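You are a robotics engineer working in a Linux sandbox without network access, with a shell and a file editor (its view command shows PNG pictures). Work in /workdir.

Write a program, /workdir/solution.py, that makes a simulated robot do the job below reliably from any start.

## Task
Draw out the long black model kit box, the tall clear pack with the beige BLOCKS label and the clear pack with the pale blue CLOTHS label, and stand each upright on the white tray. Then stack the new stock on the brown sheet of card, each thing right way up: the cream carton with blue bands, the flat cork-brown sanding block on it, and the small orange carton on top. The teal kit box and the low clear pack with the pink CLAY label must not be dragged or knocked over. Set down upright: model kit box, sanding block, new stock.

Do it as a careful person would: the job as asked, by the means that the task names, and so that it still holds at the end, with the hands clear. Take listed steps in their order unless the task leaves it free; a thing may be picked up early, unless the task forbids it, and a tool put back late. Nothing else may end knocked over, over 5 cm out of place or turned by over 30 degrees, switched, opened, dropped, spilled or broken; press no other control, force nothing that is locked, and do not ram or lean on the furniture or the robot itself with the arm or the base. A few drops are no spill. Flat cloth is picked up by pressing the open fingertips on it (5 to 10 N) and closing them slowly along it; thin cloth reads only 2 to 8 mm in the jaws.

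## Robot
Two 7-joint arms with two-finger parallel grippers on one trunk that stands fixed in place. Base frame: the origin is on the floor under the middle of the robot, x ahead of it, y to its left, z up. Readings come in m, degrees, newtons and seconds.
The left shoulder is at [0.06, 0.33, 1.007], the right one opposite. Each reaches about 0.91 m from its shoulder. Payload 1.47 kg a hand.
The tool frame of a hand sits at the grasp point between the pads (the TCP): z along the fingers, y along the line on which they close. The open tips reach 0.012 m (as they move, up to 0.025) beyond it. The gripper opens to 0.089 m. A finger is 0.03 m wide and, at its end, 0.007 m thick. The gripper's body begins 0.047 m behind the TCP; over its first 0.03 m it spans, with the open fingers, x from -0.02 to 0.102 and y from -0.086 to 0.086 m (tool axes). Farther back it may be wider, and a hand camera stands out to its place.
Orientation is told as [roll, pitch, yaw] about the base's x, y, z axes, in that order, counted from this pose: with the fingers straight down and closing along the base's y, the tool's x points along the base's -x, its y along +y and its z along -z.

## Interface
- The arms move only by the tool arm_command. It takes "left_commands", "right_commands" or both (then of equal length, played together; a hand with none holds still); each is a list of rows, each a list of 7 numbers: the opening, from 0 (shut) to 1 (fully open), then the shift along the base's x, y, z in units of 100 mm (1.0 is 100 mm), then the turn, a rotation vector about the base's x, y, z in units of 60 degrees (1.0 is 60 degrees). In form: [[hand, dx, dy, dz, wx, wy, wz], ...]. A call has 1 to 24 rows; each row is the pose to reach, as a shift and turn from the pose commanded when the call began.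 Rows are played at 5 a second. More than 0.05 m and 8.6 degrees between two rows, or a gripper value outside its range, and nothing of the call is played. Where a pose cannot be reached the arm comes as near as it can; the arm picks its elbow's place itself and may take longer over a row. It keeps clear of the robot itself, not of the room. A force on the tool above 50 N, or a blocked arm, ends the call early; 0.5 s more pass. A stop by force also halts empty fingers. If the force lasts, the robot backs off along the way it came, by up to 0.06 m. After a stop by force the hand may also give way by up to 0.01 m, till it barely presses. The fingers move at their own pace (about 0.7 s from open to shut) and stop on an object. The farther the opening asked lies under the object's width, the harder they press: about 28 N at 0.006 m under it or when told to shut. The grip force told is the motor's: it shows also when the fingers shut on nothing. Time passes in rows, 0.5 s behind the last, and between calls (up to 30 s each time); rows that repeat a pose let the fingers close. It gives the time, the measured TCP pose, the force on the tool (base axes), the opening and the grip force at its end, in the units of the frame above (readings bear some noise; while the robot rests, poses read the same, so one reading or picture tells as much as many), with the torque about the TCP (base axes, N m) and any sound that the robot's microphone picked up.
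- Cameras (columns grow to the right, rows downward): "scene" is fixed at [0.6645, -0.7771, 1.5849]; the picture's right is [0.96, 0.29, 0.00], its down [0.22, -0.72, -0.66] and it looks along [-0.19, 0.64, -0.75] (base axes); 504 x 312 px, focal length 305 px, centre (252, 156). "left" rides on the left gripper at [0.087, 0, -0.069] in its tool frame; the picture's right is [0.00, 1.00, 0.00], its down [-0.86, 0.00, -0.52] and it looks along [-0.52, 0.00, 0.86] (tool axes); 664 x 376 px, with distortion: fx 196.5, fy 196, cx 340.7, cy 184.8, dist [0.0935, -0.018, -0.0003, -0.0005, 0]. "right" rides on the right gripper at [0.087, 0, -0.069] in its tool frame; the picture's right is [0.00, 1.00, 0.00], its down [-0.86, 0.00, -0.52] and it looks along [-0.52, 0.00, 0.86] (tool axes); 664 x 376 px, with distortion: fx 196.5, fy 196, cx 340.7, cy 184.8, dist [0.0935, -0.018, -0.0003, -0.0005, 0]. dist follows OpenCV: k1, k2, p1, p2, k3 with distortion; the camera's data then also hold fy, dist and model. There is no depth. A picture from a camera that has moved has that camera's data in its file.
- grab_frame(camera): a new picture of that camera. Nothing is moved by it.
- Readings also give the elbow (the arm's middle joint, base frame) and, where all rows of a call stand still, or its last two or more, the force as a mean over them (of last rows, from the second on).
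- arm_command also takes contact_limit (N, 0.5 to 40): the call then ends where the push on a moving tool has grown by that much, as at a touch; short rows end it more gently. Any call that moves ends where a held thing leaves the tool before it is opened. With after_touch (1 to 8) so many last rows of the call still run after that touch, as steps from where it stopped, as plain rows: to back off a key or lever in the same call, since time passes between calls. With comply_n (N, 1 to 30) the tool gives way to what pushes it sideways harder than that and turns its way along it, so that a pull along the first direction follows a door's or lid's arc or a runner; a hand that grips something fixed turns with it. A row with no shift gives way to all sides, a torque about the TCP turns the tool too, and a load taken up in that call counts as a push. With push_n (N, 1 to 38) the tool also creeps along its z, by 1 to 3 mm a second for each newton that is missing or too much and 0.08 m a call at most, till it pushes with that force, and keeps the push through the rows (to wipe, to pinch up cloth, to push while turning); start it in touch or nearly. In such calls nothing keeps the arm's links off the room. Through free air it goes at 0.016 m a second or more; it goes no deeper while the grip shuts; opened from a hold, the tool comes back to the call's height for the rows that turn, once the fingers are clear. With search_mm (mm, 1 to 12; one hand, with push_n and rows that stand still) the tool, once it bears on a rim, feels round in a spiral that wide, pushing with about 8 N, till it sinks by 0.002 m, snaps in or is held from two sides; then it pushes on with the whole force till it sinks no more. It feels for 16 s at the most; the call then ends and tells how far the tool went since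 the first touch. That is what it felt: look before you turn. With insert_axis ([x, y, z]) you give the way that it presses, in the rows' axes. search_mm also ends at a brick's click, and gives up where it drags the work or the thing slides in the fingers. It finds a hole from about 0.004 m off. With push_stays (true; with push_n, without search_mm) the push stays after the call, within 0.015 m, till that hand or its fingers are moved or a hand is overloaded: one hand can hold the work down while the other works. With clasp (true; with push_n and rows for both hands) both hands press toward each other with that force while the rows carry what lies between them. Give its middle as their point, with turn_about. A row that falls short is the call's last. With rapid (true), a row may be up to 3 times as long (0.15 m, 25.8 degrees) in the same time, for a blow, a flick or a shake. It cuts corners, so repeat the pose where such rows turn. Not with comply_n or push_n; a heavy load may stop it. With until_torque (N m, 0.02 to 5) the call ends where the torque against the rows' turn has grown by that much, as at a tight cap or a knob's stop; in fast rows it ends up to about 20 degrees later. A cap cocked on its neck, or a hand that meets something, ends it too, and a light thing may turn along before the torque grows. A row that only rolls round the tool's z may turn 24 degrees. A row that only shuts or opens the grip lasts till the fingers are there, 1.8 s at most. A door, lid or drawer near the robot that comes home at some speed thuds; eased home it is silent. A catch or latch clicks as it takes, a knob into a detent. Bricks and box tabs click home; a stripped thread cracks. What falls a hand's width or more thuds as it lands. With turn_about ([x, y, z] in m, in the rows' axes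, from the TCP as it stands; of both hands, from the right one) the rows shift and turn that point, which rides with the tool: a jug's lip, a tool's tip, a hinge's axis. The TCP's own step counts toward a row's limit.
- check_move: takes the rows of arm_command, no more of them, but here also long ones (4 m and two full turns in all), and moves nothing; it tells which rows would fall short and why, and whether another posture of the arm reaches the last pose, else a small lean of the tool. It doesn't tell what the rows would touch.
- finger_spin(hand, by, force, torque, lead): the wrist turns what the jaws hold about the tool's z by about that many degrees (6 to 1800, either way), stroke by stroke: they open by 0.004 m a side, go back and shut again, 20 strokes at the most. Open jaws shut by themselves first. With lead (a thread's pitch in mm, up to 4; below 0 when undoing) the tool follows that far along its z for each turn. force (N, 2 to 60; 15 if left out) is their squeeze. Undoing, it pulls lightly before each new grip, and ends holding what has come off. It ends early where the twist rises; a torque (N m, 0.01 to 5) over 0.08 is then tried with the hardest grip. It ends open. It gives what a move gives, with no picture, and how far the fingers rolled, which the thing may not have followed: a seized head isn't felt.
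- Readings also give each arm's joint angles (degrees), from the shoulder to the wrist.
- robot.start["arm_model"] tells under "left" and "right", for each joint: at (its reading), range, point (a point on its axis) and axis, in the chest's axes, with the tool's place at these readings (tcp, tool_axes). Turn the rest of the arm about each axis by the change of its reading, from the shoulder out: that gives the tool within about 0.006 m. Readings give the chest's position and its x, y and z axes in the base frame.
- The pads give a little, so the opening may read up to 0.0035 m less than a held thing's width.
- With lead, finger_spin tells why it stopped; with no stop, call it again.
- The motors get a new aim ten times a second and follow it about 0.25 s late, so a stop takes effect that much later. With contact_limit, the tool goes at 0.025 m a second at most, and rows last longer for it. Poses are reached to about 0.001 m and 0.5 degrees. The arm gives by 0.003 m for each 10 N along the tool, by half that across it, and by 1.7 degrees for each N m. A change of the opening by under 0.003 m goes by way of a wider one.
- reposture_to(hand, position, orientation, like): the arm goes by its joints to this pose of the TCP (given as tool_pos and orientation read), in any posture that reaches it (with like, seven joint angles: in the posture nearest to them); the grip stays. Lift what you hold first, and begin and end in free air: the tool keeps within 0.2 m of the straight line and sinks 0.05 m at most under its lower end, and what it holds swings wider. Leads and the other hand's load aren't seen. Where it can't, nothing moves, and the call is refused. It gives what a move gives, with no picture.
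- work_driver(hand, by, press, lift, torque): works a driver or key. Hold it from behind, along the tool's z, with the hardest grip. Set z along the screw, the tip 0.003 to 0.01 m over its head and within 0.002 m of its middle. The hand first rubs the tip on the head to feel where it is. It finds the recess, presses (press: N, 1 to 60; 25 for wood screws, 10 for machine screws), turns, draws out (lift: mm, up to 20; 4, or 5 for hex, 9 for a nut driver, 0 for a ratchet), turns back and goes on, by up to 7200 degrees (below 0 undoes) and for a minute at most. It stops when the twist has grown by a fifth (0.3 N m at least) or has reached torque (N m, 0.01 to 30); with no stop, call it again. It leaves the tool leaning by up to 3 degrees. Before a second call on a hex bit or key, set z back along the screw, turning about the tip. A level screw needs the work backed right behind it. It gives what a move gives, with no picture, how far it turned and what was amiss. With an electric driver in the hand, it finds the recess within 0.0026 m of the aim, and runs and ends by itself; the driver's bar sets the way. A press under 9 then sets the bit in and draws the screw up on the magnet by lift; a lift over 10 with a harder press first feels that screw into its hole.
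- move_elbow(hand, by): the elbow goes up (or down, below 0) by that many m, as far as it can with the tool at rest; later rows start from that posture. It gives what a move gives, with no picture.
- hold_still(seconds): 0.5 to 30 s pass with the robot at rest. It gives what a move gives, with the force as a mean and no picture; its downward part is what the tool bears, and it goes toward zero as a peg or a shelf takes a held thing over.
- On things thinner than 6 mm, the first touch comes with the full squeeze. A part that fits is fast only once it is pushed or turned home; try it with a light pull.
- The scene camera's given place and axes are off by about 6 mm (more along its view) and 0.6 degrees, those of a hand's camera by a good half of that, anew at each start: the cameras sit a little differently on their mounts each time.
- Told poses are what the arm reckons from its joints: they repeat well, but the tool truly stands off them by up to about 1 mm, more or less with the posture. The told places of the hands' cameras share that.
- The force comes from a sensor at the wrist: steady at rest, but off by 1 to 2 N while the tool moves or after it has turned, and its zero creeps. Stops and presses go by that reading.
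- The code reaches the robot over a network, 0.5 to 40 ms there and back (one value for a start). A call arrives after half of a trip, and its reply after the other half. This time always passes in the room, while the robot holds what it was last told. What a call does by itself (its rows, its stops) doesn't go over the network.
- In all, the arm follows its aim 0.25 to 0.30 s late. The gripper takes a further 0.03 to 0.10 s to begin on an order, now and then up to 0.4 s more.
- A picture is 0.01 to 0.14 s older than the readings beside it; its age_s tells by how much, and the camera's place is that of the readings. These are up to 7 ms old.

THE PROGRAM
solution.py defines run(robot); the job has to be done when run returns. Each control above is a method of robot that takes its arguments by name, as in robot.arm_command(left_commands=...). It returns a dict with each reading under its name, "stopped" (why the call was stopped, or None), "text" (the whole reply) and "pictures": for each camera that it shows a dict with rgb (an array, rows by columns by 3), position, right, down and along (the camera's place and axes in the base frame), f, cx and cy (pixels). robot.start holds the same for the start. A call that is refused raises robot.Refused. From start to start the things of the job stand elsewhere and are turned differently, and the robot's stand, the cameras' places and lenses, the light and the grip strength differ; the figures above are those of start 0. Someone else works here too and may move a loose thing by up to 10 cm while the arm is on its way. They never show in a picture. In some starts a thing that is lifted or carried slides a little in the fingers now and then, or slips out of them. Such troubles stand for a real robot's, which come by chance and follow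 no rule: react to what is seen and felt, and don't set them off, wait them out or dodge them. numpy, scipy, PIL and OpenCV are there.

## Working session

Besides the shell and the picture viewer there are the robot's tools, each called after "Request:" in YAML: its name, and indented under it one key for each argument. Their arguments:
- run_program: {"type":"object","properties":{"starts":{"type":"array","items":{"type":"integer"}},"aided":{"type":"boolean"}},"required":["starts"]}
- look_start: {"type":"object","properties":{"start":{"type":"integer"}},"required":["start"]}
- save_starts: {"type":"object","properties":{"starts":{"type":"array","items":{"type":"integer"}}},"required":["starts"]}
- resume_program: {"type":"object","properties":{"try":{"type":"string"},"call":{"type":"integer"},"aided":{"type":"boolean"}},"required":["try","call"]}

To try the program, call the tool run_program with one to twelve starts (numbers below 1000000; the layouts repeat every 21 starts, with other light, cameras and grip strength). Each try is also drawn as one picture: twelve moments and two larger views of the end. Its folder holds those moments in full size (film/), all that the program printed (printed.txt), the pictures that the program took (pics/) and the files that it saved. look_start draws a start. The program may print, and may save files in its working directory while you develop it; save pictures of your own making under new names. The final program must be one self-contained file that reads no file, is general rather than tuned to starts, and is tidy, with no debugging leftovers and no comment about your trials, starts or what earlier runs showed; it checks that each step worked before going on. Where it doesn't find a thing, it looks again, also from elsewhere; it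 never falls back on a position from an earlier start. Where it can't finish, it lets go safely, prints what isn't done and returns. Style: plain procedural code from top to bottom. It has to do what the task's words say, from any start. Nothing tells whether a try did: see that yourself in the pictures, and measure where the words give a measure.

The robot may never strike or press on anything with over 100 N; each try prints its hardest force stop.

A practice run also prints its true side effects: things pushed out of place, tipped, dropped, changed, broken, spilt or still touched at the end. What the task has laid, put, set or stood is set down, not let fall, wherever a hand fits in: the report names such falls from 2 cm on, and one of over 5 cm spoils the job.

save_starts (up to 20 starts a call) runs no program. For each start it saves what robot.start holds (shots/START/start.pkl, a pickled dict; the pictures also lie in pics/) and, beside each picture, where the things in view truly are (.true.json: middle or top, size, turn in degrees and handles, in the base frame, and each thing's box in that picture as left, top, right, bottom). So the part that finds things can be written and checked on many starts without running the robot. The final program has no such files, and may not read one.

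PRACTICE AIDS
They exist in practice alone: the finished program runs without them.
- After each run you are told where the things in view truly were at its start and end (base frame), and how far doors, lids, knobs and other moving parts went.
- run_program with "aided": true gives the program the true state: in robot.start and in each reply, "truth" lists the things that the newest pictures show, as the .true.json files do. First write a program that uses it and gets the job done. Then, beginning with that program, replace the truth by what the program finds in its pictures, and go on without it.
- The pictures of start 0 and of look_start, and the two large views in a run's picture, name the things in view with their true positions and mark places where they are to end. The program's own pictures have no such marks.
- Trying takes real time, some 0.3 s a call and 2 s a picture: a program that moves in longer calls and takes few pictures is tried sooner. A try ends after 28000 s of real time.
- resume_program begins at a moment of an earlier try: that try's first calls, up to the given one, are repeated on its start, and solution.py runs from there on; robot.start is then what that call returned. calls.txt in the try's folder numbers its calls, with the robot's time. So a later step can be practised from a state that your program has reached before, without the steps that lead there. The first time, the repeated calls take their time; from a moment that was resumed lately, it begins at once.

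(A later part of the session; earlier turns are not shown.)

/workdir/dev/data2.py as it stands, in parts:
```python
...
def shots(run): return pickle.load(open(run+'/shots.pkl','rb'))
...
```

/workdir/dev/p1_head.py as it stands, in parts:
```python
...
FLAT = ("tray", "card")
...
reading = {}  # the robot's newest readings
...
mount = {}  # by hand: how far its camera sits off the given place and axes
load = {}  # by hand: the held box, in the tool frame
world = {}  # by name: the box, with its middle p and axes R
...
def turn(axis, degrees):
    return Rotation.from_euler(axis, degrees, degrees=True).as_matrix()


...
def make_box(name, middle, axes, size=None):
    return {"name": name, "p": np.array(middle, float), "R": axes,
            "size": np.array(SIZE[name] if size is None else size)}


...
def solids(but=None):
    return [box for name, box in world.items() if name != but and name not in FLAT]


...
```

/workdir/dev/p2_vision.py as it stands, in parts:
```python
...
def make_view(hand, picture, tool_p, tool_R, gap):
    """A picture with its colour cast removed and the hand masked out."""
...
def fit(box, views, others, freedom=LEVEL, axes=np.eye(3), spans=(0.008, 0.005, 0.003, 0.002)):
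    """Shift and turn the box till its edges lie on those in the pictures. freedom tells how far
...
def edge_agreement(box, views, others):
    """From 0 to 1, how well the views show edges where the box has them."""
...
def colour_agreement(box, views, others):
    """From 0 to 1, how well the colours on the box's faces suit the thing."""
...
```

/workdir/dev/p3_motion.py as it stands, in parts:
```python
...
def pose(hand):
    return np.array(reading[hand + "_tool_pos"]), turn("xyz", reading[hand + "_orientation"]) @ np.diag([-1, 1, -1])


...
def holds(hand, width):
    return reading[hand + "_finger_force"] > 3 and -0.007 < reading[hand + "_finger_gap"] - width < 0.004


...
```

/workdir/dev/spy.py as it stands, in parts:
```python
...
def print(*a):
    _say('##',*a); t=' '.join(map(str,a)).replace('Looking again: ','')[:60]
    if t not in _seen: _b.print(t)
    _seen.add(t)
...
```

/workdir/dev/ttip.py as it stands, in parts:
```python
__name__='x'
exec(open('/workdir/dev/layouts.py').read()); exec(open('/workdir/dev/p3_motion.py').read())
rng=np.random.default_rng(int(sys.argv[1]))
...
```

Request:
run_program:
  starts: [240,241,242,244,245,247]
  aided: true

```text
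start 240: the program ran to its end; ended at 369 s after 193 calls; force stops 0; side effects: none; picture: runs/028_start240/film.png
truly, at the start (base frame, m): model kit box middle [0.52, -0.028, 0.892], turned -90.0 degrees; drying tray middle [0.56, -0.361, 0.806], turned 0.0 degrees; sanding block pack middle [0.505, -0.096, 0.859], turned -90.0 degrees; cloth pack middle [0.515, -0.156, 0.844], turned -90.0 degrees; putty box middle [0.461, 0.197, 0.838], turned -40.0 degrees; cardboard sheet middle [0.55, -0.05, 0.802], turned 0.0 degrees; sanding block middle [0.628, 0.191, 0.815], turned 98.0 degrees; sanding sponge pack middle [0.514, 0.403, 0.822], turned 123.0 degrees; model kit box middle [0.58, 0.055, 0.894], turned -90.0 degrees; clay pack middle [0.52, -0.215, 0.823], turned 0.0 degrees; printed cockpit middle [0.77, 0.16, 0.814], turned -70.0 degrees; printed turret middle [0.77, 0.24, 0.817], turned -70.0 degrees; steel parts tray middle [0.77, 0.2, 0.81], turned -88.0 degrees; turret print middle [0.79, -0.018, 0.921], turned -90.0 degrees; printed cockpit middle [0.72, 0.42, 0.812], turned -90.0 degrees
truly, at the end (base frame, m): model kit box middle [0.559, -0.424, 0.892], turned -89.0 degrees; drying tray middle [0.56, -0.361, 0.806], turned 0.0 degrees; sanding block pack middle [0.629, -0.29, 0.859], turned -90.0 degrees; cloth pack middle [0.489, -0.288, 0.844], turned -90.0 degrees; putty box middle [0.514, -0.087, 0.842], turned 0.0 degrees; cardboard sheet middle [0.55, -0.05, 0.802], turned 0.0 degrees; sanding block middle [0.516, -0.087, 0.895], turned 180.0 degrees; sanding sponge pack middle [0.515, -0.086, 0.932], turned 90.0 degrees; model kit box middle [0.58, 0.055, 0.894], turned -90.0 degrees; clay pack middle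 [0.52, -0.215, 0.823], turned 0.0 degrees; support raft middle [0.45, -0.6, 0.812], turned -90.0 degrees; printed hull middle [0.55, -0.65, 0.815], turned -90.0 degrees
truly, parts that move: curing chamber door turns from 0 (shut) to 115 (open) degrees: 0 at the start, 0 to 0 on the way, 0 at the end
the black kit box slipped out of the fingers
the sanding block is not where it was
The job is done.
EV DROP2:black:[0.517, -0.03, 0.892]:tilt0 black^0/0 slide:black:-72 cork~59mm@grasp cork cork~18mm@review | calls 193 real 715

start 241: the program ran to its end; ended at 373 s after 205 calls; force stops 0; side effects: none; picture: runs/028_start241/film.png
truly, at the start (base frame, m): model kit box middle [0.47, 0.022, 0.892], turned -90.0 degrees; drying tray middle [0.51, -0.311, 0.806], turned 0.0 degrees; sanding block pack middle [0.455, -0.046, 0.859], turned -90.0 degrees; cloth pack middle [0.465, -0.106, 0.844], turned -90.0 degrees; putty box middle [0.437, 0.28, 0.838], turned -58.0 degrees; cardboard sheet middle [0.5, 0.0, 0.802], turned 0.0 degrees; sanding block middle [0.558, 0.241, 0.815], turned -84.0 degrees; sanding sponge pack middle [0.463, 0.434, 0.822], turned -33.0 degrees; model kit box middle [0.53, 0.105, 0.894], turned -90.0 degrees; clay pack middle [0.47, -0.165, 0.823], turned 0.0 degrees; cockpit print middle [0.74, -0.03, 0.918], turned -90.0 degrees; loaded build plate middle [0.74, 0.0, 0.856], turned -90.0 degrees; turret print middle [0.74, 0.032, 0.921], turned -90.0 degrees; support raft middle [0.4, -0.55, 0.812], turned -90.0 degrees
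truly, at the end (base frame, m): model kit box middle [0.51, -0.377, 0.892], turned -90.0 degrees; drying tray middle [0.51, -0.311, 0.806], turned 0.0 degrees; sanding block pack middle [0.58, -0.241, 0.859], turned -90.0 degrees; cloth pack middle [0.44, -0.241, 0.844], turned -91.0 degrees; putty box middle [0.464, -0.041, 0.842], turned 0.0 degrees; cardboard sheet middle [0.5, 0.0, 0.802], turned 0.0 degrees; sanding block middle [0.467, -0.041, 0.895], turned -180.0 degrees; sanding sponge pack middle [0.466, -0.041, 0.932], turned -90.0 degrees; model kit box middle [0.53, 0.105, 0.894], turned -90.0 degrees; clay pack middle [0.469, -0.169, 0.823], turned 0.0 degrees; support raft middle [0.4, -0.55, 0.812], turned -90.0 degrees; printed hull middle [0.5, -0.6, 0.815], turned -90.0 degrees; printed cockpit middle [0.67, 0.47, 0.812], turned -90.0 degrees; masking tape middle [0.64, -0.575, 0.809], turned -90.0 degrees
truly, parts that move: curing chamber door turns from 0 (shut) to 115 (open) degrees: 0 at the start, 0 to 0 on the way, 0 at the end
the black kit box slipped out of the fingers
the cream carton slipped out of the fingers
the sanding block slipped out of the fingers
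The job is done.
EV thud@44 DROP4:black:[0.411, 0.016, 0.892]:tilt0 black^0/0 slide:black:-161 cream^0/0 slide:cream:-173 thud@152 cork^0/0 slide:cork:-236 | calls 205 real 784

start 242: the program ran to its end; ended at 368 s after 196 calls; force stops 0; side effects: none; picture: runs/028_start242/film.png
truly, at the start (base frame, m): model kit box middle [0.57, -0.028, 0.892], turned -90.0 degrees; drying tray middle [0.61, -0.361, 0.806], turned 0.0 degrees; sanding block pack middle [0.555, -0.096, 0.859], turned -90.0 degrees; cloth pack middle [0.565, -0.156, 0.844], turned -90.0 degrees; putty box middle [0.537, 0.184, 0.838], turned 11.0 degrees; cardboard sheet middle [0.6, -0.05, 0.802], turned 0.0 degrees; sanding block middle [0.684, 0.274, 0.815], turned 67.0 degrees; sanding sponge pack middle [0.59, 0.469, 0.822], turned 121.0 degrees; model kit box middle [0.63, 0.055, 0.894], turned -90.0 degrees; clay pack middle [0.57, -0.215, 0.823], turned 0.0 degrees; printed turret middle [0.82, 0.24, 0.817], turned -70.0 degrees; printed cockpit middle [0.82, 0.16, 0.814], turned -70.0 degrees; steel parts tray middle [0.82, 0.2, 0.81], turned -88.0 degrees; printed cockpit middle [0.77, 0.42, 0.812], turned -90.0 degrees
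truly, at the end (base frame, m): model kit box middle [0.609, -0.425, 0.892], turned -90.0 degrees; drying tray middle [0.61, -0.361, 0.806], turned 0.0 degrees; sanding block pack middle [0.681, -0.29, 0.859], turned -90.0 degrees; cloth pack middle [0.539, -0.29, 0.844], turned -90.0 degrees; putty box middle [0.566, -0.088, 0.842], turned 0.0 degrees; cardboard sheet middle [0.6, -0.05, 0.802], turned 0.0 degrees; sanding block middle [0.565, -0.088, 0.895], turned 0.0 degrees; sanding sponge pack middle [0.565, -0.088, 0.932], turned 90.0 degrees; model kit box middle [0.63, 0.055, 0.894], turned -90.0 degrees; clay pack middle [0.57, -0.216, 0.823], turned 0.0 degrees; support raft middle [0.5, -0.6, 0.812], turned -90.0 degrees; printed hull middle [0.6, -0.65, 0.815], turned -90.0 degrees
truly, parts that move: curing chamber door turns from 0 (shut) to 115 (open) degrees: 0 at the start, 0 to 0 on the way, 0 at the end
the black kit box slipped out of the fingers
the BLOCKS pack is not where it was
The job is done.
EV DROP4:black:[0.552, -0.028, 0.892]:tilt0 black^0/0 slide:black:-162 | calls 196 real 771

start 244: the program ran to its end; ended at 369 s after 194 calls; force stops 0; side effects: none; picture: runs/028_start244/film.png
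truly, at the start (base frame, m): model kit box middle [0.47, -0.028, 0.892], turned -90.0 degrees; drying tray middle [0.51, -0.361, 0.806], turned 0.0 degrees; sanding block pack middle [0.455, -0.096, 0.859], turned -90.0 degrees; cloth pack middle [0.465, -0.156, 0.844], turned -90.0 degrees; putty box middle [0.399, 0.196, 0.838], turned -102.0 degrees; cardboard sheet middle [0.5, -0.05, 0.802], turned 0.0 degrees; sanding block middle [0.57, 0.283, 0.815], turned 3.0 degrees; sanding sponge pack middle [0.42, 0.499, 0.822], turned -136.0 degrees; model kit box middle [0.53, 0.055, 0.894], turned -90.0 degrees; clay pack middle [0.47, -0.215, 0.823], turned 0.0 degrees; printed turret middle [0.72, 0.24, 0.817], turned -70.0 degrees; printed cockpit middle [0.72, 0.16, 0.814], turned -70.0 degrees; steel parts tray middle [0.72, 0.2, 0.81], turned -88.0 degrees; printed cockpit middle [0.67, 0.42, 0.812], turned -90.0 degrees; turret print middle [0.74, -0.018, 0.921], turned -90.0 degrees
truly, at the end (base frame, m): model kit box middle [0.509, -0.425, 0.892], turned -90.0 degrees; drying tray middle [0.51, -0.361, 0.806], turned 0.0 degrees; sanding block pack middle [0.581, -0.289, 0.859], turned -90.0 degrees; cloth pack middle [0.44, -0.289, 0.844], turned -90.0 degrees; putty box middle [0.466, -0.09, 0.842], turned 180.0 degrees; cardboard sheet middle [0.499, -0.05, 0.802], turned 0.0 degrees; sanding block middle [0.464, -0.091, 0.895], turned 0.0 degrees; sanding sponge pack middle [0.463, -0.091, 0.932], turned -90.0 degrees; model kit box middle [0.53, 0.057, 0.894], turned -89.0 degrees; clay pack middle [0.47, -0.216, 0.823], turned 0.0 degrees; support raft middle [0.4, -0.6, 0.812], turned -90.0 degrees; printed hull middle [0.5, -0.65, 0.815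], turned -90.0 degrees; printed cockpit middle [0.67, 0.42, 0.812], turned -90.0 degrees; printed collar middle [0.67, 0.51, 0.813], turned -50.0 degrees
truly, parts that move: curing chamber door turns from 0 (shut) to 115 (open) degrees: 0 at the start, 0 to 0 on the way, 0 at the end; kitchen scale tare button slides from 0 (shut) to 2 (open) mm: -0 at the start, -0 to -0 on the way, -0 at the end
the black kit box slipped out of the fingers
the BLOCKS pack is not where it was
The job is done.
EV thud@43 DROP4:black:[0.442, -0.026, 0.892]:tilt0 black^0/0 slide:black:-165 | calls 194 real 779

start 245: the program ran to its end; ended at 480 s after 274 calls; force stops 0; side effects: none; picture: runs/028_start245/film.png
truly, at the start (base frame, m): model kit box middle [0.57, 0.072, 0.892], turned -90.0 degrees; drying tray middle [0.61, -0.261, 0.806], turned 0.0 degrees; sanding block pack middle [0.555, 0.004, 0.859], turned -90.0 degrees; cloth pack middle [0.565, -0.056, 0.844], turned -90.0 degrees; putty box middle [0.525, 0.511, 0.838], turned -11.0 degrees; cardboard sheet middle [0.6, 0.05, 0.802], turned 0.0 degrees; sanding block middle [0.67, 0.256, 0.815], turned -5.0 degrees; sanding sponge pack middle [0.664, 0.627, 0.822], turned -113.0 degrees; model kit box middle [0.63, 0.155, 0.894], turned -90.0 degrees; clay pack middle [0.57, -0.115, 0.823], turned 0.0 degrees
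truly, at the end (base frame, m): model kit box middle [0.61, -0.324, 0.892], turned -90.0 degrees; drying tray middle [0.61, -0.261, 0.806], turned 0.0 degrees; sanding block pack middle [0.676, -0.19, 0.859], turned -90.0 degrees; cloth pack middle [0.54, -0.189, 0.844], turned -90.0 degrees; putty box middle [0.565, 0.01, 0.842], turned 0.0 degrees; cardboard sheet middle [0.6, 0.05, 0.802], turned 0.0 degrees; sanding block middle [0.565, 0.01, 0.895], turned 0.0 degrees; sanding sponge pack middle [0.564, 0.01, 0.932], turned -90.0 degrees; model kit box middle [0.63, 0.156, 0.894], turned -91.0 degrees; clay pack middle [0.57, -0.115, 0.823], turned 0.0 degrees; support raft middle [0.5, -0.5, 0.812], turned -90.0 degrees; printed hull middle [0.6, -0.55, 0.815], turned -90.0 degrees
truly, parts that move: curing chamber door turns from 0 (shut) to 115 (open) degrees: 0 at the start, 0 to 0 on the way, 0 at the end
the black kit box slipped out of the fingers
the sanding block slipped out of the fingers
the sanding block is not where it was
The job is done.
EV slide:black:7 slide:black:-7 DROP3:black:[0.561, 0.071, 0.892]:tilt0 slide:black:-70 cork~26mm@slide_clear cork thud@162 cork^0/2 cork~28mm@slide_clear cork cork^0/0 thud@193 cork^0/0 slide:cork:-231 cork^0/0 cork~62mm@grasp cork cork~20mm@review cork^0/0 | calls 274 real 935

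start 247: the program ran to its end; ended at 365 s after 197 calls; force stops 0; side effects: none; picture: runs/028_start247/film.png
truly, at the start (base frame, m): model kit box middle [0.52, 0.022, 0.892], turned -90.0 degrees; drying tray middle [0.56, -0.311, 0.806], turned 0.0 degrees; sanding block pack middle [0.653, -0.095, 0.859], turned -11.0 degrees; cloth pack middle [0.472, -0.073, 0.844], turned -79.0 degrees; putty box middle [0.448, 0.354, 0.838], turned -147.0 degrees; cardboard sheet middle [0.55, 0.0, 0.802], turned 0.0 degrees; sanding block middle [0.617, 0.311, 0.815], turned -122.0 degrees; sanding sponge pack middle [0.431, 0.545, 0.822], turned 30.0 degrees; model kit box middle [0.58, 0.105, 0.894], turned -90.0 degrees; clay pack middle [0.52, -0.166, 0.823], turned 0.0 degrees; turret print middle [0.79, 0.032, 0.921], turned -90.0 degrees
truly, at the end (base frame, m): model kit box middle [0.558, -0.373, 0.892], turned -90.0 degrees; drying tray middle [0.56, -0.311, 0.806], turned 0.0 degrees; sanding block pack middle [0.628, -0.241, 0.859], turned -90.0 degrees; cloth pack middle [0.489, -0.259, 0.844], turned 0.0 degrees; putty box middle [0.515, -0.039, 0.842], turned 180.0 degrees; cardboard sheet middle [0.55, 0.0, 0.802], turned 0.0 degrees; sanding block middle [0.515, -0.039, 0.895], turned 180.0 degrees; sanding sponge pack middle [0.515, -0.039, 0.932], turned 90.0 degrees; model kit box middle [0.58, 0.105, 0.894], turned -90.0 degrees; clay pack middle [0.52, -0.166, 0.823], turned 0.0 degrees; support raft middle [0.45, -0.55, 0.812], turned -90.0 degrees; printed hull middle [0.55, -0.6, 0.815], turned -90.0 degrees
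truly, parts that move: curing chamber door turns from 0 (shut) to 115 (open) degrees: 0 at the start, 0 to 0 on the way, 0 at the end; kitchen scale tare button slides from 0 (shut) to 2 (open) mm: -0 at the start, -0 to -0 on the way, -0 at the end
the black kit box slipped out of the fingers
the fingers met something on their way round the cream carto
The job is done.
EV slide:black:49 DROP2:black:[0.5, 0.021, 0.892]:tilt0 black^0/0 slide:black:-67 slide:black:6 cream~56mm@grasp cream slide:cork:9 slide:cork:6 slide:orange:6 | calls 197 real 717
```

```bash
cd /workdir && grep -n -B14 -A3 -m1 'T teal' runs/028_start245/log.txt | cut -c1-190; grep -n -B3 -m1 'T teal' runs/028_start244/log.txt | cut -c1-190;  grep -n -B3 -m1 'T clay' runs/028_start241/log.txt | cut -c1-190; grep -n -B6 -m1 'BLOCKS pack is not' runs/028_start242/log.txt | cut -c1-190;  grep -n -B6 -m1 'BLOCKS pack is not' runs/028_start244/log.txt | cut -c1-190
```

```text
133-    69 148.5 r [0.4537, 0.0721, 0.9463] [-0.1, 0.2, 179.4] F [-0.1, 0.1, 0.1] [-0.01, -0.01, 0.01] g 0.0759 3.6 
134-    70 149.5 r [0.4537, 0.0721, 0.9466] [-0.1, 0.2, 179.4] F [-0.5, 0.1, 0.7] [-0.02, -0.02, 0.0] g 0.0752 25.1 
135-      P [0.609, -0.324, 0.892] [1.0, 0.0, 0.0] load ([32.0, -0.0, 55.0], [0.0, 0.0, -1.0])
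136- put_down tray
137-    71 151.0 r [0.4539, 0.072, 1.0138] [-0.4, 11.8, 179.5] F [0.0, -0.1, -3.4] [0.02, 0.15, 0.02] g 0.0752 25.3 
138-      T black [0.497, 0.072, 0.967] 0.0 12 inhand [33.0, 0.0, 55.0] est [32.0, -0.0, 55.0]
139-    72 152.4 r [0.5267, 0.071, 1.0147] [0.1, 12.6, 179.6] F [0.0, -0.2, -3.2] [0.03, 0.15, 0.01] g 0.0752 25.3 
140-      T black [0.571, 0.071, 0.968] 0.0 12 inhand [33.0, -0.0, 55.0] est [32.0, -0.0, 55.0]
141-    73 153.6 r [0.5255, 0.0713, 1.0151] [0.0, 0.0, 179.1] F [-0.3, 0.1, -3.3] [-0.02, 0.07, 0.0] g 0.0752 25.1 
142-      T black [0.558, 0.071, 0.96] -1.0 0 inhand [33.0, -0.0, 55.0] est [32.0, -0.0, 55.0]
143-    74 154.9 r [0.5266, 0.0718, 1.0894] [0.0, 0.0, 179.1] F [-0.1, -0.1, -3.3] [0.01, 0.11, 0.01] g 0.0752 25.3 
144-      T black [0.559, 0.071, 1.035] -1.0 0 inhand [32.0, 0.0, 54.0] est [32.0, -0.0, 55.0]
145-    75 155.9 r [0.5251, 0.0709, 1.1095] [-3.8, 4.5, 178.9] F [0.0, -0.4, -2.6] [-0.17, 0.09, -0.06] g 0.0752 24.8 
146-      T black [0.562, 0.074, 1.058] -1.0 6 inhand [33.0, -0.0, 54.0] est [32.0, -0.0, 55.0]
147:      T teal [0.63, 0.157, 0.895] -1.0 0
148-    76 159.9 r [0.5768, -0.324, 1.1093] [-0.1, -0.1, 179.9] F [-0.2, 0.0, -3.1] [0.0, 0.07, 0.01] g 0.0752 25.3 
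149-      T black [0.609, -0.324, 1.054] 0.0 0 inhand [32.0, 0.0, 55.0] est [32.0, -0.0, 55.0]
150-    77 shot 17 right
151-    76 156.2 r [0.4546, -0.0541, 0.9142] [-0.3, 0.2, -179.0] F [0.4, 0.4, 0.0] [-0.03, 0.07, 0.0] g 0.0552 8.1 
152-      T blocks [0.456, -0.054, 0.859] 1.0 0
153-      T cloths [0.466, -0.111, 0.844] 1.0 0
154:      T clay [0.47, -0.169, 0.823] 1.0 6
163- grasp blocks
164-    83 182.2 r [0.5774, -0.4249, 1.0597] [0.0, 0.1, -179.9] F [-0.1, -0.3, 0.1] [0.04, -0.02, -0.01] g 0.0748 0.1 
165-    84 184.7 r [0.5565, -0.0951, 1.0594] [0.0, 0.1, -179.9] F [0.1, 0.1, 0.0] [-0.01, 0.01, -0.01] g 0.0748 0.0 
166-    85 186.0 r [0.5559, -0.0954, 0.9743] [0.1, -0.2, -179.6] F [0.1, -0.1, 0.1] [0.0, 0.0, 0.0] g 0.0748 0.1 
167-    86 shot 19 right
168-      V sought_near blocks blocks 0.73 [1, -2, 1] -0.5
169:## Looking again: the BLOCKS pack is not where it was
162- grasp blocks
163-    82 185.2 r [0.4761, -0.4237, 1.0603] [0.0, 0.0, -179.6] F [0.1, -0.1, 0.0] [0.02, 0.01, -0.01] g 0.0747 0.0 
164-    83 187.8 r [0.451, -0.0935, 1.06] [0.0, 0.0, -179.6] F [-0.1, 0.1, 0.2] [-0.03, -0.01, -0.01] g 0.0747 0.0 
165-    84 189.2 r [0.4511, -0.0932, 0.975] [-0.1, 0.1, -179.1] F [0.0, -0.1, 0.0] [0.03, 0.01, 0.0] g 0.0747 0.0 
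166-    85 shot 19 right
167-      V sought_near blocks blocks 0.61 [-3, 1, -3] -0.9
168:## Looking again: the BLOCKS pack is not where it was
```

```bash
cd /workdir && for s in 241 242 244; do echo == $s; grep -n -E 'blocks|^ review' runs/028_start$s/log.txt | sed -e "s/W \(survey\|review\).*\(('blocks[^)]*)\).*/W \1 \2/" | cut -c1-170 | head -16; done; sed -n 140,153p runs/028_start241/log.txt | cut -c1-200
```

```text
== 241
22:      V search blocks blocks 0.53 [-2, -1, -2] -1.5
30:      W survey ('blocks', [-2, 0, 0], 0.1)
39:      V sought_near blocks blocks 0.47 [-1, -1, 0] 0.4
66:      V sought_near blocks blocks 0.46 [-1, -1, 0] 0.2
76:      T blocks [0.455, -0.049, 0.859] 1.0 0
84: review
94:      V sought_near blocks blocks 0.85 [-1, -2, 0] 0.3
98:      W review ('blocks', [-1, -2, 0], 0.3)
107:      V sought_near blocks blocks 0.46 [-1, -4, 0] 0.1
117:      T blocks [0.456, -0.052, 0.859] 2.0 0
138:advance blocks
139:      G blocks ([0.0, 0.0, 0.055], [0.0, 0.0, -1.0], np.float64(0.075), np.float64(0.055))
140: grasp blocks
145:      V sought_near blocks blocks 0.71 [-2, -2, 0] -1.0
150:      V best_shifted blocks 0.59 [-2, -3, 0] 0.1
152:      T blocks [0.456, -0.054, 0.859] 1.0 0
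== 242
22:      V search blocks blocks 0.69 [1, -1, -2] -0.8
30:      W survey ('blocks', [1, 0, 0], -0.4)
39:      V sought_near blocks blocks 0.49 [1, -2, 0] 0.2
66:      V sought_near blocks blocks 0.49 [0, -2, 0] 0.2
82: review
91:      V sought_near blocks blocks 0.19 [1, -2, 0] 0.8
95:      V search blocks blocks 0.84 [1, 2, 3] 0.2
98:      W review ('blocks', [1, 2, 3], 0.2)
107:      V sought_near blocks blocks 0.52 [1, 2, 3] 0.2
133:      V sought_near blocks blocks 0.5 [2, 3, 3] 0.5
161:advance blocks
162:      G blocks ([0.0, 0.004, 0.05], [-0.0, -0.09, -1.0], np.float64(0.075), np.float64(0.055))
163: grasp blocks
168:      V sought_near blocks blocks 0.73 [1, -2, 1] -0.5
170: review
179:      V sought_near blocks blocks 0.69 [1, 2, 3] 0.0
== 244
21:      V search blocks blocks 0.59 [-1, 1, -2] 1.0
29:      W survey ('blocks', [-2, 1, 0], -0.1)
38:      V sought_near blocks blocks 0.43 [-2, 1, 0] 0.0
64:      V sought_near blocks blocks 0.44 [-3, 1, 0] -0.1
81: review
90:      V sought_near blocks blocks 0.24 [-2, -1, 0] -0.3
94:      V search blocks blocks 0.78 [-5, 4, 2] 0.9
97:      W review ('blocks', [-5, 4, 2], 0.9)
106:      V sought_near blocks blocks 0.45 [-5, 3, 2] -1.2
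132:      V sought_near blocks blocks 0.41 [-5, 3, 2] -0.3
160:advance blocks
161:      G blocks ([-0.003, 0.004, 0.052], [0.06, -0.08, -0.99], np.float64(0.075), np.float64(0.055))
162: grasp blocks
167:      V sought_near blocks blocks 0.61 [-3, 1, -3] -0.9
169: review
178:      V sought_near blocks blocks 0.65 [-5, 4, 2] 0.6
 grasp blocks
    69 147.2 r [0.4507, -0.3767, 1.0596] [0.1, 0.0, -179.9] F [0.1, 0.4, -0.1] [-0.06, 0.02, 0.01] g 0.0748 0.1 
    70 149.7 r [0.4545, -0.0513, 1.0596] [0.0, 0.2, -179.0] F [-0.1, 0.5, 0.2] [-0.06, -0.02, 0.01] g 0.0748 0.0 
    71 151.0 r [0.4541, -0.052, 0.9687] [0.1, -0.1, -178.6] F [-0.3, 0.4, 0.0] [-0.05, -0.04, 0.01] g 0.0748 0.1 
    72 shot 17 right
      V sought_near blocks blocks 0.71 [-2, -2, 0] -1.0
      V sought_near cloths cloths 0.53 [-2, -3, 0] 1.3
    73 152.5 r [0.454, -0.054, 0.949] [0.1, -0.1, -178.5] F [-0.4, 0.5, 0.2] [-0.06, -0.06, 0.0] g 0.0748 0.1 
    74 155.0 r [0.4548, -0.0542, 0.914] [0.1, -0.1, -179.0] F [0.0, 0.1, -0.3] [-0.02, -0.01, 0.0] g 0.0748 0.1 
    75 shot 18 right
      V best_shifted blocks 0.59 [-2, -3, 0] 0.1
    76 156.2 r [0.4546, -0.0541, 0.9142] [-0.3, 0.2, -179.0] F [0.4, 0.4, 0.0] [-0.03, 0.07, 0.0] g 0.0552 8.1 
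      T blocks [0.456, -0.054, 0.859] 1.0 0
      T cloths [0.466, -0.111, 0.844] 1.0 0
```

```bash
cd /workdir && cat dev/p2_vision.py | sed -n 1,300p
```

```text
# ---------------------------------------------------------------- pictures

def make_view(hand, picture, tool_p, tool_R, gap):
    """A picture with its colour cast removed and the hand masked out."""
    axes = np.array([picture[key] for key in ("right", "down", "along")])
    view = {"hand": hand, "eye": np.array(picture["position"]), "axes": axes,
            "focus": np.array([picture["f"], picture["fy"]]),
            "centre": np.array([picture["cx"], picture["cy"]]), "dist": picture["dist"], "held": []}
    rgb = picture["rgb"].astype(np.float32)
    parts = [tool_p + part @ tool_R.T for part in hand_parts(gap)]
    free = unmasked(view, rgb.shape[:2], parts[:7])
    pale = rgb[(free > 0) & (rgb.min(2) > 0.72 * rgb.max(2)) & (rgb.min(2) > 70) & (rgb.max(2) < 250)]
    if len(pale) > 500:
        cast = np.median(pale / pale.mean(1, keepdims=True), axis=0)
        rgb = rgb / cast
    view["free"] = free
    view["free of palm"] = unmasked(view, rgb.shape[:2], parts[6:7])
    view["rgb"] = cv2.GaussianBlur(rgb, (0, 0), 0.7)
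    red, green, blue = cv2.split(view["rgb"])
    view["tone"] = cv2.merge([(red + green + blue) / 3, 2 * (red - green), (red + green) - 2 * blue])
    view["grain"] = grain(view["tone"])
    return view


def unmasked(view, shape, parts):
    """The pixels that these convex parts do not cover."""
    free = np.ones(shape, np.uint8)
    for part in parts:
        cv2.fillConvexPoly(free, cv2.convexHull(project(view, part, clip=False).astype(np.int32)), 0)
    return cv2.erode(free, np.ones((17, 17), np.uint8))


def between_fingers(view):
    """The view for measuring a thing that is between the fingers, which then hide none of it."""
    return dict(view, free=view["free of palm"], held=[])


def grain(tone):
    """Cosine and sine of twice the gradient's angle, fading to zero where the picture is flat."""
    dx, dy = cv2.Sobel(tone, -1, 1, 0, scale=1 / 8), cv2.Sobel(tone, -1, 0, 1, scale=1 / 8)
    xx, xy, yy = (dx * dx).sum(2), (dx * dy).sum(2), (dy * dy).sum(2)
    return cv2.merge([xx - yy, 2 * xy]) / (xx + yy + (FAINT * (tone[..., 0] + 25)) ** 2)[..., None]


def camera(view, error=None):
    error = mount[view["hand"]] if error is None else error
    return view["eye"] + error[:3] @ view["axes"], spin(error[3:]) @ view["axes"]


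def project(view, points, error=None, clip=True):
    """The pixels at which the points appear; with clip, points outside the lens's field land off the picture."""
    eye, axes = camera(view, error)
    local = (points - eye) @ axes.T
    depth = np.maximum(local[..., 2], 1e-3)
    x, y = local[..., 0] / depth, local[..., 1] / depth
    r2 = np.minimum(x * x + y * y, 4.0)
    k1, k2, p1, p2, k3 = view["dist"]
    gain = 1 + r2 * (k1 + r2 * (k2 + r2 * k3))
    bent = np.stack([x * gain + 2 * p1 * x * y + p2 * (r2 + 2 * x * x),
                     y * gain + 2 * p2 * x * y + p1 * (r2 + 2 * y * y)], -1)
    pixels = bent * view["focus"] + view["centre"]
    if clip:
        pixels[r2 >= 4.0] = -1000
    return pixels


def sample(image, pixels):
    flat = pixels.astype(np.float32).reshape(len(pixels), -1, 2)
    values = cv2.remap(image, flat, None, cv2.INTER_LINEAR)
    return values.reshape(pixels.shape[:-1] + image.shape[2:])


def level_grid(middle, half, height, cell):
    xs = middle[0] + np.arange(-half[0], half[0], cell)
    ys = middle[1] + np.arange(-half[1], half[1], cell)
    return np.stack(np.broadcast_arrays(xs[None, :], ys[:, None], height), -1)


# ---------------------------------------------------------------- finding boxes

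def hidden(view, points, boxes):
    """Which of the points lie behind one of the boxes or behind what the hand held."""
    eye = camera(view)[0]
    behind = np.zeros(points.shape[:-1], bool)
    for box in boxes + view["held"]:
        start = (eye - box["p"]) @ box["R"]
        way = (points - eye) @ box["R"] + 1e-9
        half = box["size"] / 2 - 0.001
        a, b = (-half - start) / way, (half - start) / way
        enter, leave = np.minimum(a, b).max(-1), np.maximum(a, b).min(-1)
        behind |= (enter < leave) & (enter < 1) & (leave > 0)
    return behind


def edge_pieces(view, box, others):
    """Short stretches of the box's edges that the view shows: their points in the box's frame,
    their outward normals in the picture, which edge each is of, and whether it lies on the outline."""
    half = box["size"] / 2 + (FILM if box["name"] in PACKS else 0.0)
    eye = (camera(view)[0] - box["p"]) @ box["R"]
    rounding = ROUNDING.get(box["name"], 0.0)
    points, edges, outline = [], [], []
    for edge, (along, first, second) in enumerate(itertools.product(range(3), (-1, 1), (-1, 1))):
        a, b = (along + 1) % 3, (along + 2) % 3
        faces = int(first * eye[a] > half[a]) + int(second * eye[b] > half[b])
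        signs = np.zeros(3)
        signs[a], signs[b] = first, second
        if faces == 0 or (box["name"] in FLAT and signs[2] < 1):
            continue
        way = np.eye(3)[along]
        out = signs / np.sqrt(2)
        if faces == 1:
            out = np.cross(way, eye - signs * half)
            out *= np.sign(out @ signs) / np.linalg.norm(out)
        count = int(np.clip(round(half[along] / 0.011), 1, 8))
        steps = np.linspace(-1, 1, count * 8).reshape(count, 8, 1) * (half[along] - 0.004)
        points.append(signs * (half - rounding) + rounding * out + steps * way)
        edges += [edge] * count
        outline += [faces == 1 or box["name"] in FLAT] * count
    if not points:
        return None
    points = np.concatenate(points)
    placed = box["p"] + points @ box["R"].T
    pixels = project(view, placed)
    course = pixels[:, -1] - pixels[:, 0]
    length = np.linalg.norm(course, axis=1)
    keep = sample(view["free"], pixels).all(1) & ~hidden(view, placed[:, ::7], others).any(1) & (length > 3)
    if not keep.any():
        return None
    across = np.c_[-course[:, 1], course[:, 0]][keep] / length[keep, None]
    middles = placed[keep].mean(1)
    away = project(view, middles + 0.01 * (middles - box["p"])) - project(view, middles)
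    across *= np.where((across * away).sum(1) < 0, -1, 1)[:, None]
    return {"name": box["name"], "points": points[keep].mean(1), "pixels": pixels[keep], "across": across,
            "edges": np.array(edges)[keep], "outline": np.array(outline)[keep], "length": length[keep]}


def edge_profiles(view, pieces, span):
    """The picture's contrast across each stretch, up to span pixels to either side of it."""
    offsets = np.arange(-span - 1, span + 1.01, 0.5)
    pixels = pieces["pixels"][:, :, None] + offsets[:, None] * pieces["across"][:, None, None]
    tone = sample(view["tone"], pixels).mean(1)
    rows, columns = view["free"].shape
    inside = ((pixels >= 0) & (pixels <= (columns - 1, rows - 1))).all(-1)
    usable = (inside & (sample(view["free"], pixels) > 0)).all(1)
    contrast = np.linalg.norm(tone[:, 2:] - tone[:, :-2], axis=-1) * (usable[:, 2:] & usable[:, :-2])
    if pieces["name"] == "tray":
        contrast *= np.where(tone[:, 2:, 0] < tone[:, :-2, 0], 1.0, 0.1)
    return offsets[1:-1], contrast / (tone[..., 0].mean(1, keepdims=True) + 25)


def nearest_edges(view, pieces, span):
    """For each stretch, how far off the likeliest edge in the picture lies and how clear it is."""
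    offsets, contrast = edge_profiles(view, pieces, span)
    before, here, after = contrast[:, :-2], contrast[:, 1:-1], contrast[:, 2:]
    clear = here ** 2 / (here ** 2 + FAINT ** 2) * ((here >= before) & (here > after) & (before * after > 0))
    best = np.argmax(clear * here ** 0.25 * np.exp(-0.5 * (offsets[1:-1] / span) ** 2), axis=1)
    pick = np.arange(len(best)), best
    bend = np.minimum(before[pick] - 2 * here[pick] + after[pick], -1e-9)
    return offsets[1:-1][best] + np.clip(0.25 * (before[pick] - after[pick]) / bend, -0.25, 0.25), clear[pick]


def fit(box, views, others, freedom=LEVEL, axes=np.eye(3), spans=(0.008, 0.005, 0.003, 0.002)):
    """Shift and turn the box till its edges lie on those in the pictures. freedom tells how far
    it may be off: along the three axes, then about them."""
    scale = np.kron(np.eye(2), axes) * np.r_[freedom[:3], np.radians(freedom[3:])]
    total = np.zeros(6)
    for reach in spans:
        slopes, misses, weights, tolerances = [], [], [], []
        for view in views:
            pieces = edge_pieces(view, box, others)
            if pieces is None:
                continue
            arms = pieces["points"] @ box["R"].T
            placed = box["p"] + arms
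            distance = np.median(np.linalg.norm(placed - view["eye"], axis=1))
            span = float(np.clip(round(reach * view["focus"][0] / distance), 2, 24))
            miss, clear = nearest_edges(view, pieces, span)
            moved = project(view, placed[:, None] + 1e-4 * np.eye(3)) - project(view, placed)[:, None]
            slope = (moved * pieces["across"][:, None]).sum(-1) / 1e-4
            noise = np.hypot(0.6, 0.0007 * np.linalg.norm(slope, axis=1))
            slopes.append(np.c_[slope, np.cross(arms, slope)] @ scale)
            misses.append(miss)
            weights.append(clear * np.where(pieces["outline"], 1.0, 0.5) / noise ** 2)
            tolerances.append(np.full(len(miss), 0.4 * span))
        if not slopes:
            break
        slope, miss, weight, tolerance = map(np.concatenate, (slopes, misses, weights, tolerances))
        step, trust = np.zeros(6), weight
        for _ in range(6):
            step = np.linalg.solve(slope.T @ (slope * trust[:, None]) + np.eye(6), slope.T @ (trust * miss) - total)
            trust = weight / (1 + ((miss - slope @ step) / tolerance) ** 2) ** 2
        total += step
        step = scale @ step
        box = dict(box, p=box["p"] + step[:3], R=spin(step[3:]) @ box["R"])
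    return box


def likeness(name, rgb):
    """From 0 to 1, how much each colour looks like the main colour of the thing."""
    red, green, blue = np.moveaxis(np.log(rgb + 5), -1, 0)
    warm, yellow, light = red - green, green - blue, rgb.mean(-1)
    if name == "teal":
        return np.interp(warm, (-0.12, -0.02), (1, 0)) * np.interp(yellow, (-0.25, -0.15), (0, 1))
    if name in ("card", "cork", "orange"):
        return np.interp(warm, (0.08, 0.18, 0.4, 0.55), (0, 1, 1, 0)) * np.interp(yellow, (0.05, 0.18), (0, 1))
    grey = np.interp(np.hypot(warm, yellow), (0.1, 0.22), (1, 0))
    if name == "black":
        return grey * np.interp(light, (60, 110), (1, 0))
    if name == "tray":
        return grey * np.interp(light, (40, 110, 190), (0, 0.8, 1))
    if name == "cream":
        return np.maximum(grey, warm < 0) * np.interp(light, (45, 75), (0, 1))
    return grey * np.interp(light, (70, 105), (0, 1))


def least_likeness(name):
    """A fallen thing may show its underside, whose colour is not known."""
    return 0.7 if name in fallen else 0.0


def face_colours(view, box, others):
    """The colours seen on each face, by its axis and side, and the area of the face in pixels."""
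    steps = np.linspace(-0.45, 0.45, 12)
    square = np.array(list(itertools.product(steps, steps)))
    eye = (camera(view)[0] - box["p"]) @ box["R"]
    faces = {}
    for axis in (2,) if box["name"] in FLAT else range(3):
        side = int(np.sign(eye[axis]))
        sight = eye - side * np.eye(3)[axis] * box["size"] / 2
        slant = side * sight[axis] / np.linalg.norm(sight)
        if slant > 0.2:
            points = box["p"] + (np.insert(square, axis, side / 2, axis=1) * box["size"]) @ box["R"].T
            pixels = project(view, points)
            seen = (sample(view["free"], pixels) > 0) & ~hidden(view, points, others)
            area = np.prod(np.delete(box["size"], axis)) * slant * view["focus"][0] ** 2 / (sight @ sight)
            if seen.sum() > 10:
                faces[axis, side] = sample(view["rgb"], pixels)[seen], area * seen.mean()
    return faces


def blue_share(rgb):
    return np.mean(rgb[:, 2] + 5 > 1.2 * (rgb[:, 0] + 5))


def edge_agreement(box, views, others):
    """From 0 to 1, how well the views show edges where the box has them."""
    agree, seen = np.zeros(12), np.full(12, 1e-9)
    for view in views:
        pieces = edge_pieces(view, box, others)
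        if pieces is not None:
            x, y = pieces["across"].T
            along = sample(view["grain"], pieces["pixels"]).mean(1)
            weight = np.minimum(pieces["length"], 15) * np.where(pieces["outline"], 1.0, 0.5)
            np.add.at(agree, pieces["edges"], weight * (along[:, 0] * (x * x - y * y) + along[:, 1] * 2 * x * y))
            np.add.at(seen, pieces["edges"], weight)
    return np.average(agree / seen, weights=np.sqrt(seen)) * min(1.0, (seen > 5).sum() / 3)


def colour_agreement(box, views, others):
    """From 0 to 1, how well the colours on the box's faces suit the thing."""
    faces = [face for view in views for face in face_colours(view, box, others).values()]
    if not faces:
        return 0.0
    areas = np.sqrt([area for _, area in faces])
    colour = np.average([likeness(box["name"], rgb).mean() for rgb, _ in faces], weights=areas)
    blue = np.average([blue_share(rgb) for rgb, _ in faces], weights=areas)
    if box["name"] in BANDED:
        colour = (colour + blue * (box["name"] == "orange")) * np.interp(blue, (0, 0.04, 0.45, 0.7), (0.6, 1, 1, 0.5))
    elif box["name"] != "teal":
        colour -= blue
    return np.clip(colour / (0.6 if box["name"] in KITS else 0.9), least_likeness(box["name"]), 1)


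def sightings(name, axes, floor, middle, half, views, others, count):
    """The places within half of middle where the views show something like the top of the thing,
    lying with these axes (but turned any way) on a surface at the height floor."""
    cell = 0.0025
    length, width, height = np.abs(axes) @ SIZE[name]
    margin = np.hypot(length, width) / 2
    grid = level_grid(middle, np.add(half, margin), floor + height, cell)
    sums, shown = np.zeros(grid.shape, np.float32), np.zeros(grid.shape[:2], np.float32)
    for view in views:
        pixels = project(view, grid)
        free = cv2.erode(sample(view["free"], pixels) * ~hidden(view, grid, others), np.ones((3, 3), np.uint8))
        sums[..., :2] += grain(sample(view["tone"], pixels)) * free[..., None]
        sums[..., 2] += np.maximum(likeness(name, sample(view["rgb"], pixels)), least_likeness(name)) * free
        shown += free
    cosine, sine, colour = cv2.split(sums / (shown + 0.3)[..., None])
    steps = np.arange(-int(margin / cell) - 2, int(margin / cell) + 3) * cell
    x, y = np.meshgrid(steps, steps)
    yaws = np.arange(-88, 92, 2 if margin > 0.1 else 4)
    scores = []
    for yaw in np.radians(yaws):
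        end = np.abs(x * np.cos(yaw) + y * np.sin(yaw)) - length / 2
        side = np.abs(y * np.cos(yaw) - x * np.sin(yaw)) - width / 2
        ends, sides = np.exp(-(end / cell) ** 2) * (side < 0), np.exp(-(side / cell) ** 2) * (end < 0)
        inside = (np.maximum(end, side) < 0).astype(float)
        edges = cv2.filter2D(cosine * np.float32(np.cos(2 * yaw)) + sine * np.float32(np.sin(2 * yaw)), -1,
                             ends / ends.sum() - sides / sides.sum())
```

```bash
cd /workdir && sed -n 82,98p runs/028_start242/log.txt | cut -c1-130; cat dev/base.py | head -40; sed -n 300,345p dev/p2_vision.py
```

```text
 review
    45 105.2 r [0.3975, 0.0732, 1.0704] [-0.3, 18.0, -175.1] F [0.0, 0.0, -0.1] [-0.03, 0.01, 0.0] g 0.0889 0.1 
    46 shot 11 right
    47 106.8 r [0.4895, -0.0494, 1.0697] [0.2, 17.9, -155.0] F [-0.1, 0.0, -0.2] [-0.01, -0.02, 0.0] g 0.0889 0.1 
    48 shot 12 right
    49 108.5 r [0.5243, -0.1983, 1.0706] [-0.1, 18.0, -135.1] F [-0.2, 0.0, 0.0] [-0.02, -0.01, -0.01] g 0.0889 0.1 
    50 shot 13 right
      V search black black 0.69 [2, 0, 0] -0.0
      V sought_near teal teal 0.58 [1, -2, 1] -0.1
      V sought_near blocks blocks 0.19 [1, -2, 0] 0.8
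      V sought_near cloths cloths 0.31 [1, -2, 0] 0.9
      V sought_near card card 0.21 [0, -1, 0] 0.1
      V search black black 0.63 [2, 0, 0] -0.0
      V search blocks blocks 0.84 [1, 2, 3] 0.2
      V search cloths cloths 0.68 [1, -2, 0] 0.7
      U black [0.0, 0.0, 1.0] true tilt 0
      W review ('teal', [1, -2, 1], 0.2) ('clay', [1, -3, 1], 0.0) ('cream', [1, -1, 0], -0.2) ('cork', [1, -1, 0], -0.0) ('orange
import pickle, time, os
import numpy as np, cv2
from scipy.spatial.transform import Rotation as Rot
DOWN=np.diag([-1.,1.,-1.])
S={}
def note(r):
    S['last']=r
    return r
def pose(h):
    r=S['last']
    return np.array(r[h+'_tool_pos']), Rot.from_euler('xyz',r[h+'_orientation'],degrees=True).as_matrix()@DOWN
def facing(phi,lean=0.0):
    # camera side of the hand toward azimuth phi; lean>0 swings the fingers toward the camera side
    return Rot.from_euler('z',phi,degrees=True).as_matrix()@np.diag([1.,-1.,-1.])@Rot.from_euler('y',lean,degrees=True).as_matrix()
def heading(h,p,R):
    az=np.degrees(np.arctan2(p[1]-(0.33 if h=='left' else -0.33),p[0]-0.06))
    phi=np.degrees(np.arctan2(R[0,1],-R[1,1]))
    return az+(phi-az+180)%360-180
def move(h,p=None,R=None,grip=None,step=0.04,**kw):
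    p0,R0=pose(h)
    p=p0 if p is None else np.array(p,float); R=R0 if R is None else R
    if grip is not None: S[h]=grip
    a0,a1=heading(h,p0,R0),heading(h,p,R)
    t0=Rot.from_matrix(facing(a0).T@R0).as_rotvec(); t1=Rot.from_matrix(facing(a1).T@R).as_rotvec()
    n=int(max(1,np.ceil(np.linalg.norm(p-p0)/step),np.ceil((abs(a1-a0)+np.degrees(np.linalg.norm(t1-t0)))/7.5)))
    path=[(p0+(p-p0)*s,facing(a0+(a1-a0)*s)@Rot.from_rotvec(t0+(t1-t0)*s).as_matrix()) for s in np.arange(1,n+1)/n]
    for i in range(0,n,24):
        p0,R0=pose(h)
        rows=[[S[h],*((q-p0)*10),*(Rot.from_matrix(Q@R0.T).as_rotvec(degrees=True)/60)] for q,Q in path[i:i+24]]
        r=note(S['robot'].arm_command(**{h+'_commands':[[float(v) for v in x] for x in rows]},**kw))
        if r['stopped']:
            print('stopped',r['stopped']); break
    return r
def snap(c,tag=''):
    r=S['robot'].grab_frame(camera=c)
    S['shots'].append(dict(tag=tag,cam=c,pic=r['pictures'][c],truth=r.get('truth'),read={k:v for k,v in S['last'].items() if k not in('pictures','truth','text','arm_model')}))
    return r
def begin(robot):
    S.update(robot=robot,last=robot.start,left=1.0,right=1.0,shots=[])
def dump():
                             ends / ends.sum() - sides / sides.sum())
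        scores.append(edges * cv2.filter2D(colour, -1, inside / inside.sum()))
    score = np.max(scores, axis=0) * (np.abs(grid[..., :2] - middle[:2]) <= half).all(-1)
    best_yaw = yaws[np.argmax(scores, axis=0)]
    boxes = []
    for _ in range(4 * count):
        at = np.unravel_index(np.argmax(score), score.shape)
        if score[at] < 0.2 or len(boxes) == count:
            break
        box = make_box(name, grid[at] - UP * height / 2, turn("z", best_yaw[at]) @ axes)
        if all(separation(box, other) > -0.008 for other in others):
            boxes.append(box)
        score[np.linalg.norm(grid - grid[at], axis=-1) < 0.012] = 0
    return boxes


def best_of(guesses, views, others, freedom=LEVEL):
    """The guess that agrees best with the views once it is fitted, with that agreement as score."""
    fitted = [fit(guess, views, others, freedom) for guess in guesses]
    scored = [dict(box, score=edge_agreement(box, views, others) * colour_agreement(box, views, others))
              for box in fitted]
    return max(scored, key=lambda box: box["score"], default=None)


def measured(box, views, others):
    """The box fitted from several slightly turned beginnings, lest it settle on a neighbour's edge."""
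    yaws = (0, -2, 2, -4, 4) if len(views) > 1 else (0,)
    return best_of([dict(box, R=turn("z", yaw) @ box["R"]) for yaw in yaws], views, others)


def best_shifted(box, shifts, view, others, freedom, axes):
    """The box at the one of these shifts where its edges agree best with a close view; small shifts are preferred."""
    fitted = [fit(dict(box, p=box["p"] + shift), [view], others, freedom, axes, FINE) for shift in shifts]
    scored = [dict(guess, score=edge_agreement(guess, [view], others) - 3 * np.linalg.norm(guess["p"] - box["p"]))
              for guess in fitted]
    return max(scored, key=lambda guess: guess["score"])


def top_patterns(box, views, others, border):
    """The fine print within a border on the box's top, from each view that shows all of it, the best view first."""
    grid = box["p"] + level_grid((0, 0), box["size"] / 2 - border, box["size"][2] / 2, 0.001) @ box["R"].T
    found = []
    for view in views:
        pixels = project(view, grid)
        area = face_colours(view, box, others).get((2, 1), (None, 0))[1]
        if area > 300 and sample(view["free"], pixels).all() and not hidden(view, grid, others).any():
```

```bash
cd /workdir && cat > dev/trev.py <<'E'
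import sys,pickle
exec(''.join(open(f'/workdir/dev/{n}.py').read() for n in('p1_head','p2_vision','p3_motion')))
run_,ids=sys.argv[1],[int(a) for a in sys.argv[2:]]
sh=pickle.load(open(f'/workdir/runs/{run_}/shots.pkl','rb'))
views=[]
for i in ids:
    s=sh[i]; reading.update(s['read']); mount.update(s['mount']); world.update(s['world']); h=s['cam']
    views.append(make_view(h,s['pic'],*pose(h),reading[h+'_finger_gap']))
T={n:make_box(n,t['p'],turn('z',t['yaw'])) for n,t in s['T'].items()}
for n in('black','blocks','cloths','clay'):
  for lab,oth in(('known',solids(n)),('true',[b for k,b in T.items() if k!=n and k not in FLAT])):
    b=fit(T[n],views,oth); print(n,lab,[round(edge_agreement(b,[v],oth),2) for v in views],round(edge_agreement(b,views,oth),2),'col',[round(colour_agreement(b,[v],oth),2) for v in views])
cv2.imwrite('/workdir/v/rev.png',np.concatenate([cv2.resize(sh[i]['pic']['rgb'],None,fx=.75,fy=.75) for i in ids],1)[...,::-1])
E
python dev/trev.py 028_start242 11 12 13 | sed 's/np.float64//g'
```

```text
black known [(0.88), (0.84), (0.61)] 0.73 col [(0.95), (1.0), (0.87)]
black true [(0.88), (0.84), (0.61)] 0.73 col [(0.88), (1.0), (0.87)]
blocks known [(0.01), (0.39), (0.9)] 0.3 col [(0.14), (0.93), (1.0)]
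blocks true [(0.14), (0.68), (0.93)] 0.8 col [(0.89), (1.0), (1.0)]
cloths known [(0.19), (0.79), (0.84)] 0.52 col [(1.0), (1.0), (1.0)]
cloths true [(0.39), (0.78), (0.84)] 0.68 col [(1.0), (1.0), (1.0)]
clay known [(0.48), (0.53), (0.7)] 0.56 col [(1.0), (1.0), (1.0)]
clay true [(0.6), (0.56), (0.69)] 0.63 col [(1.0), (1.0), (1.0)]
```

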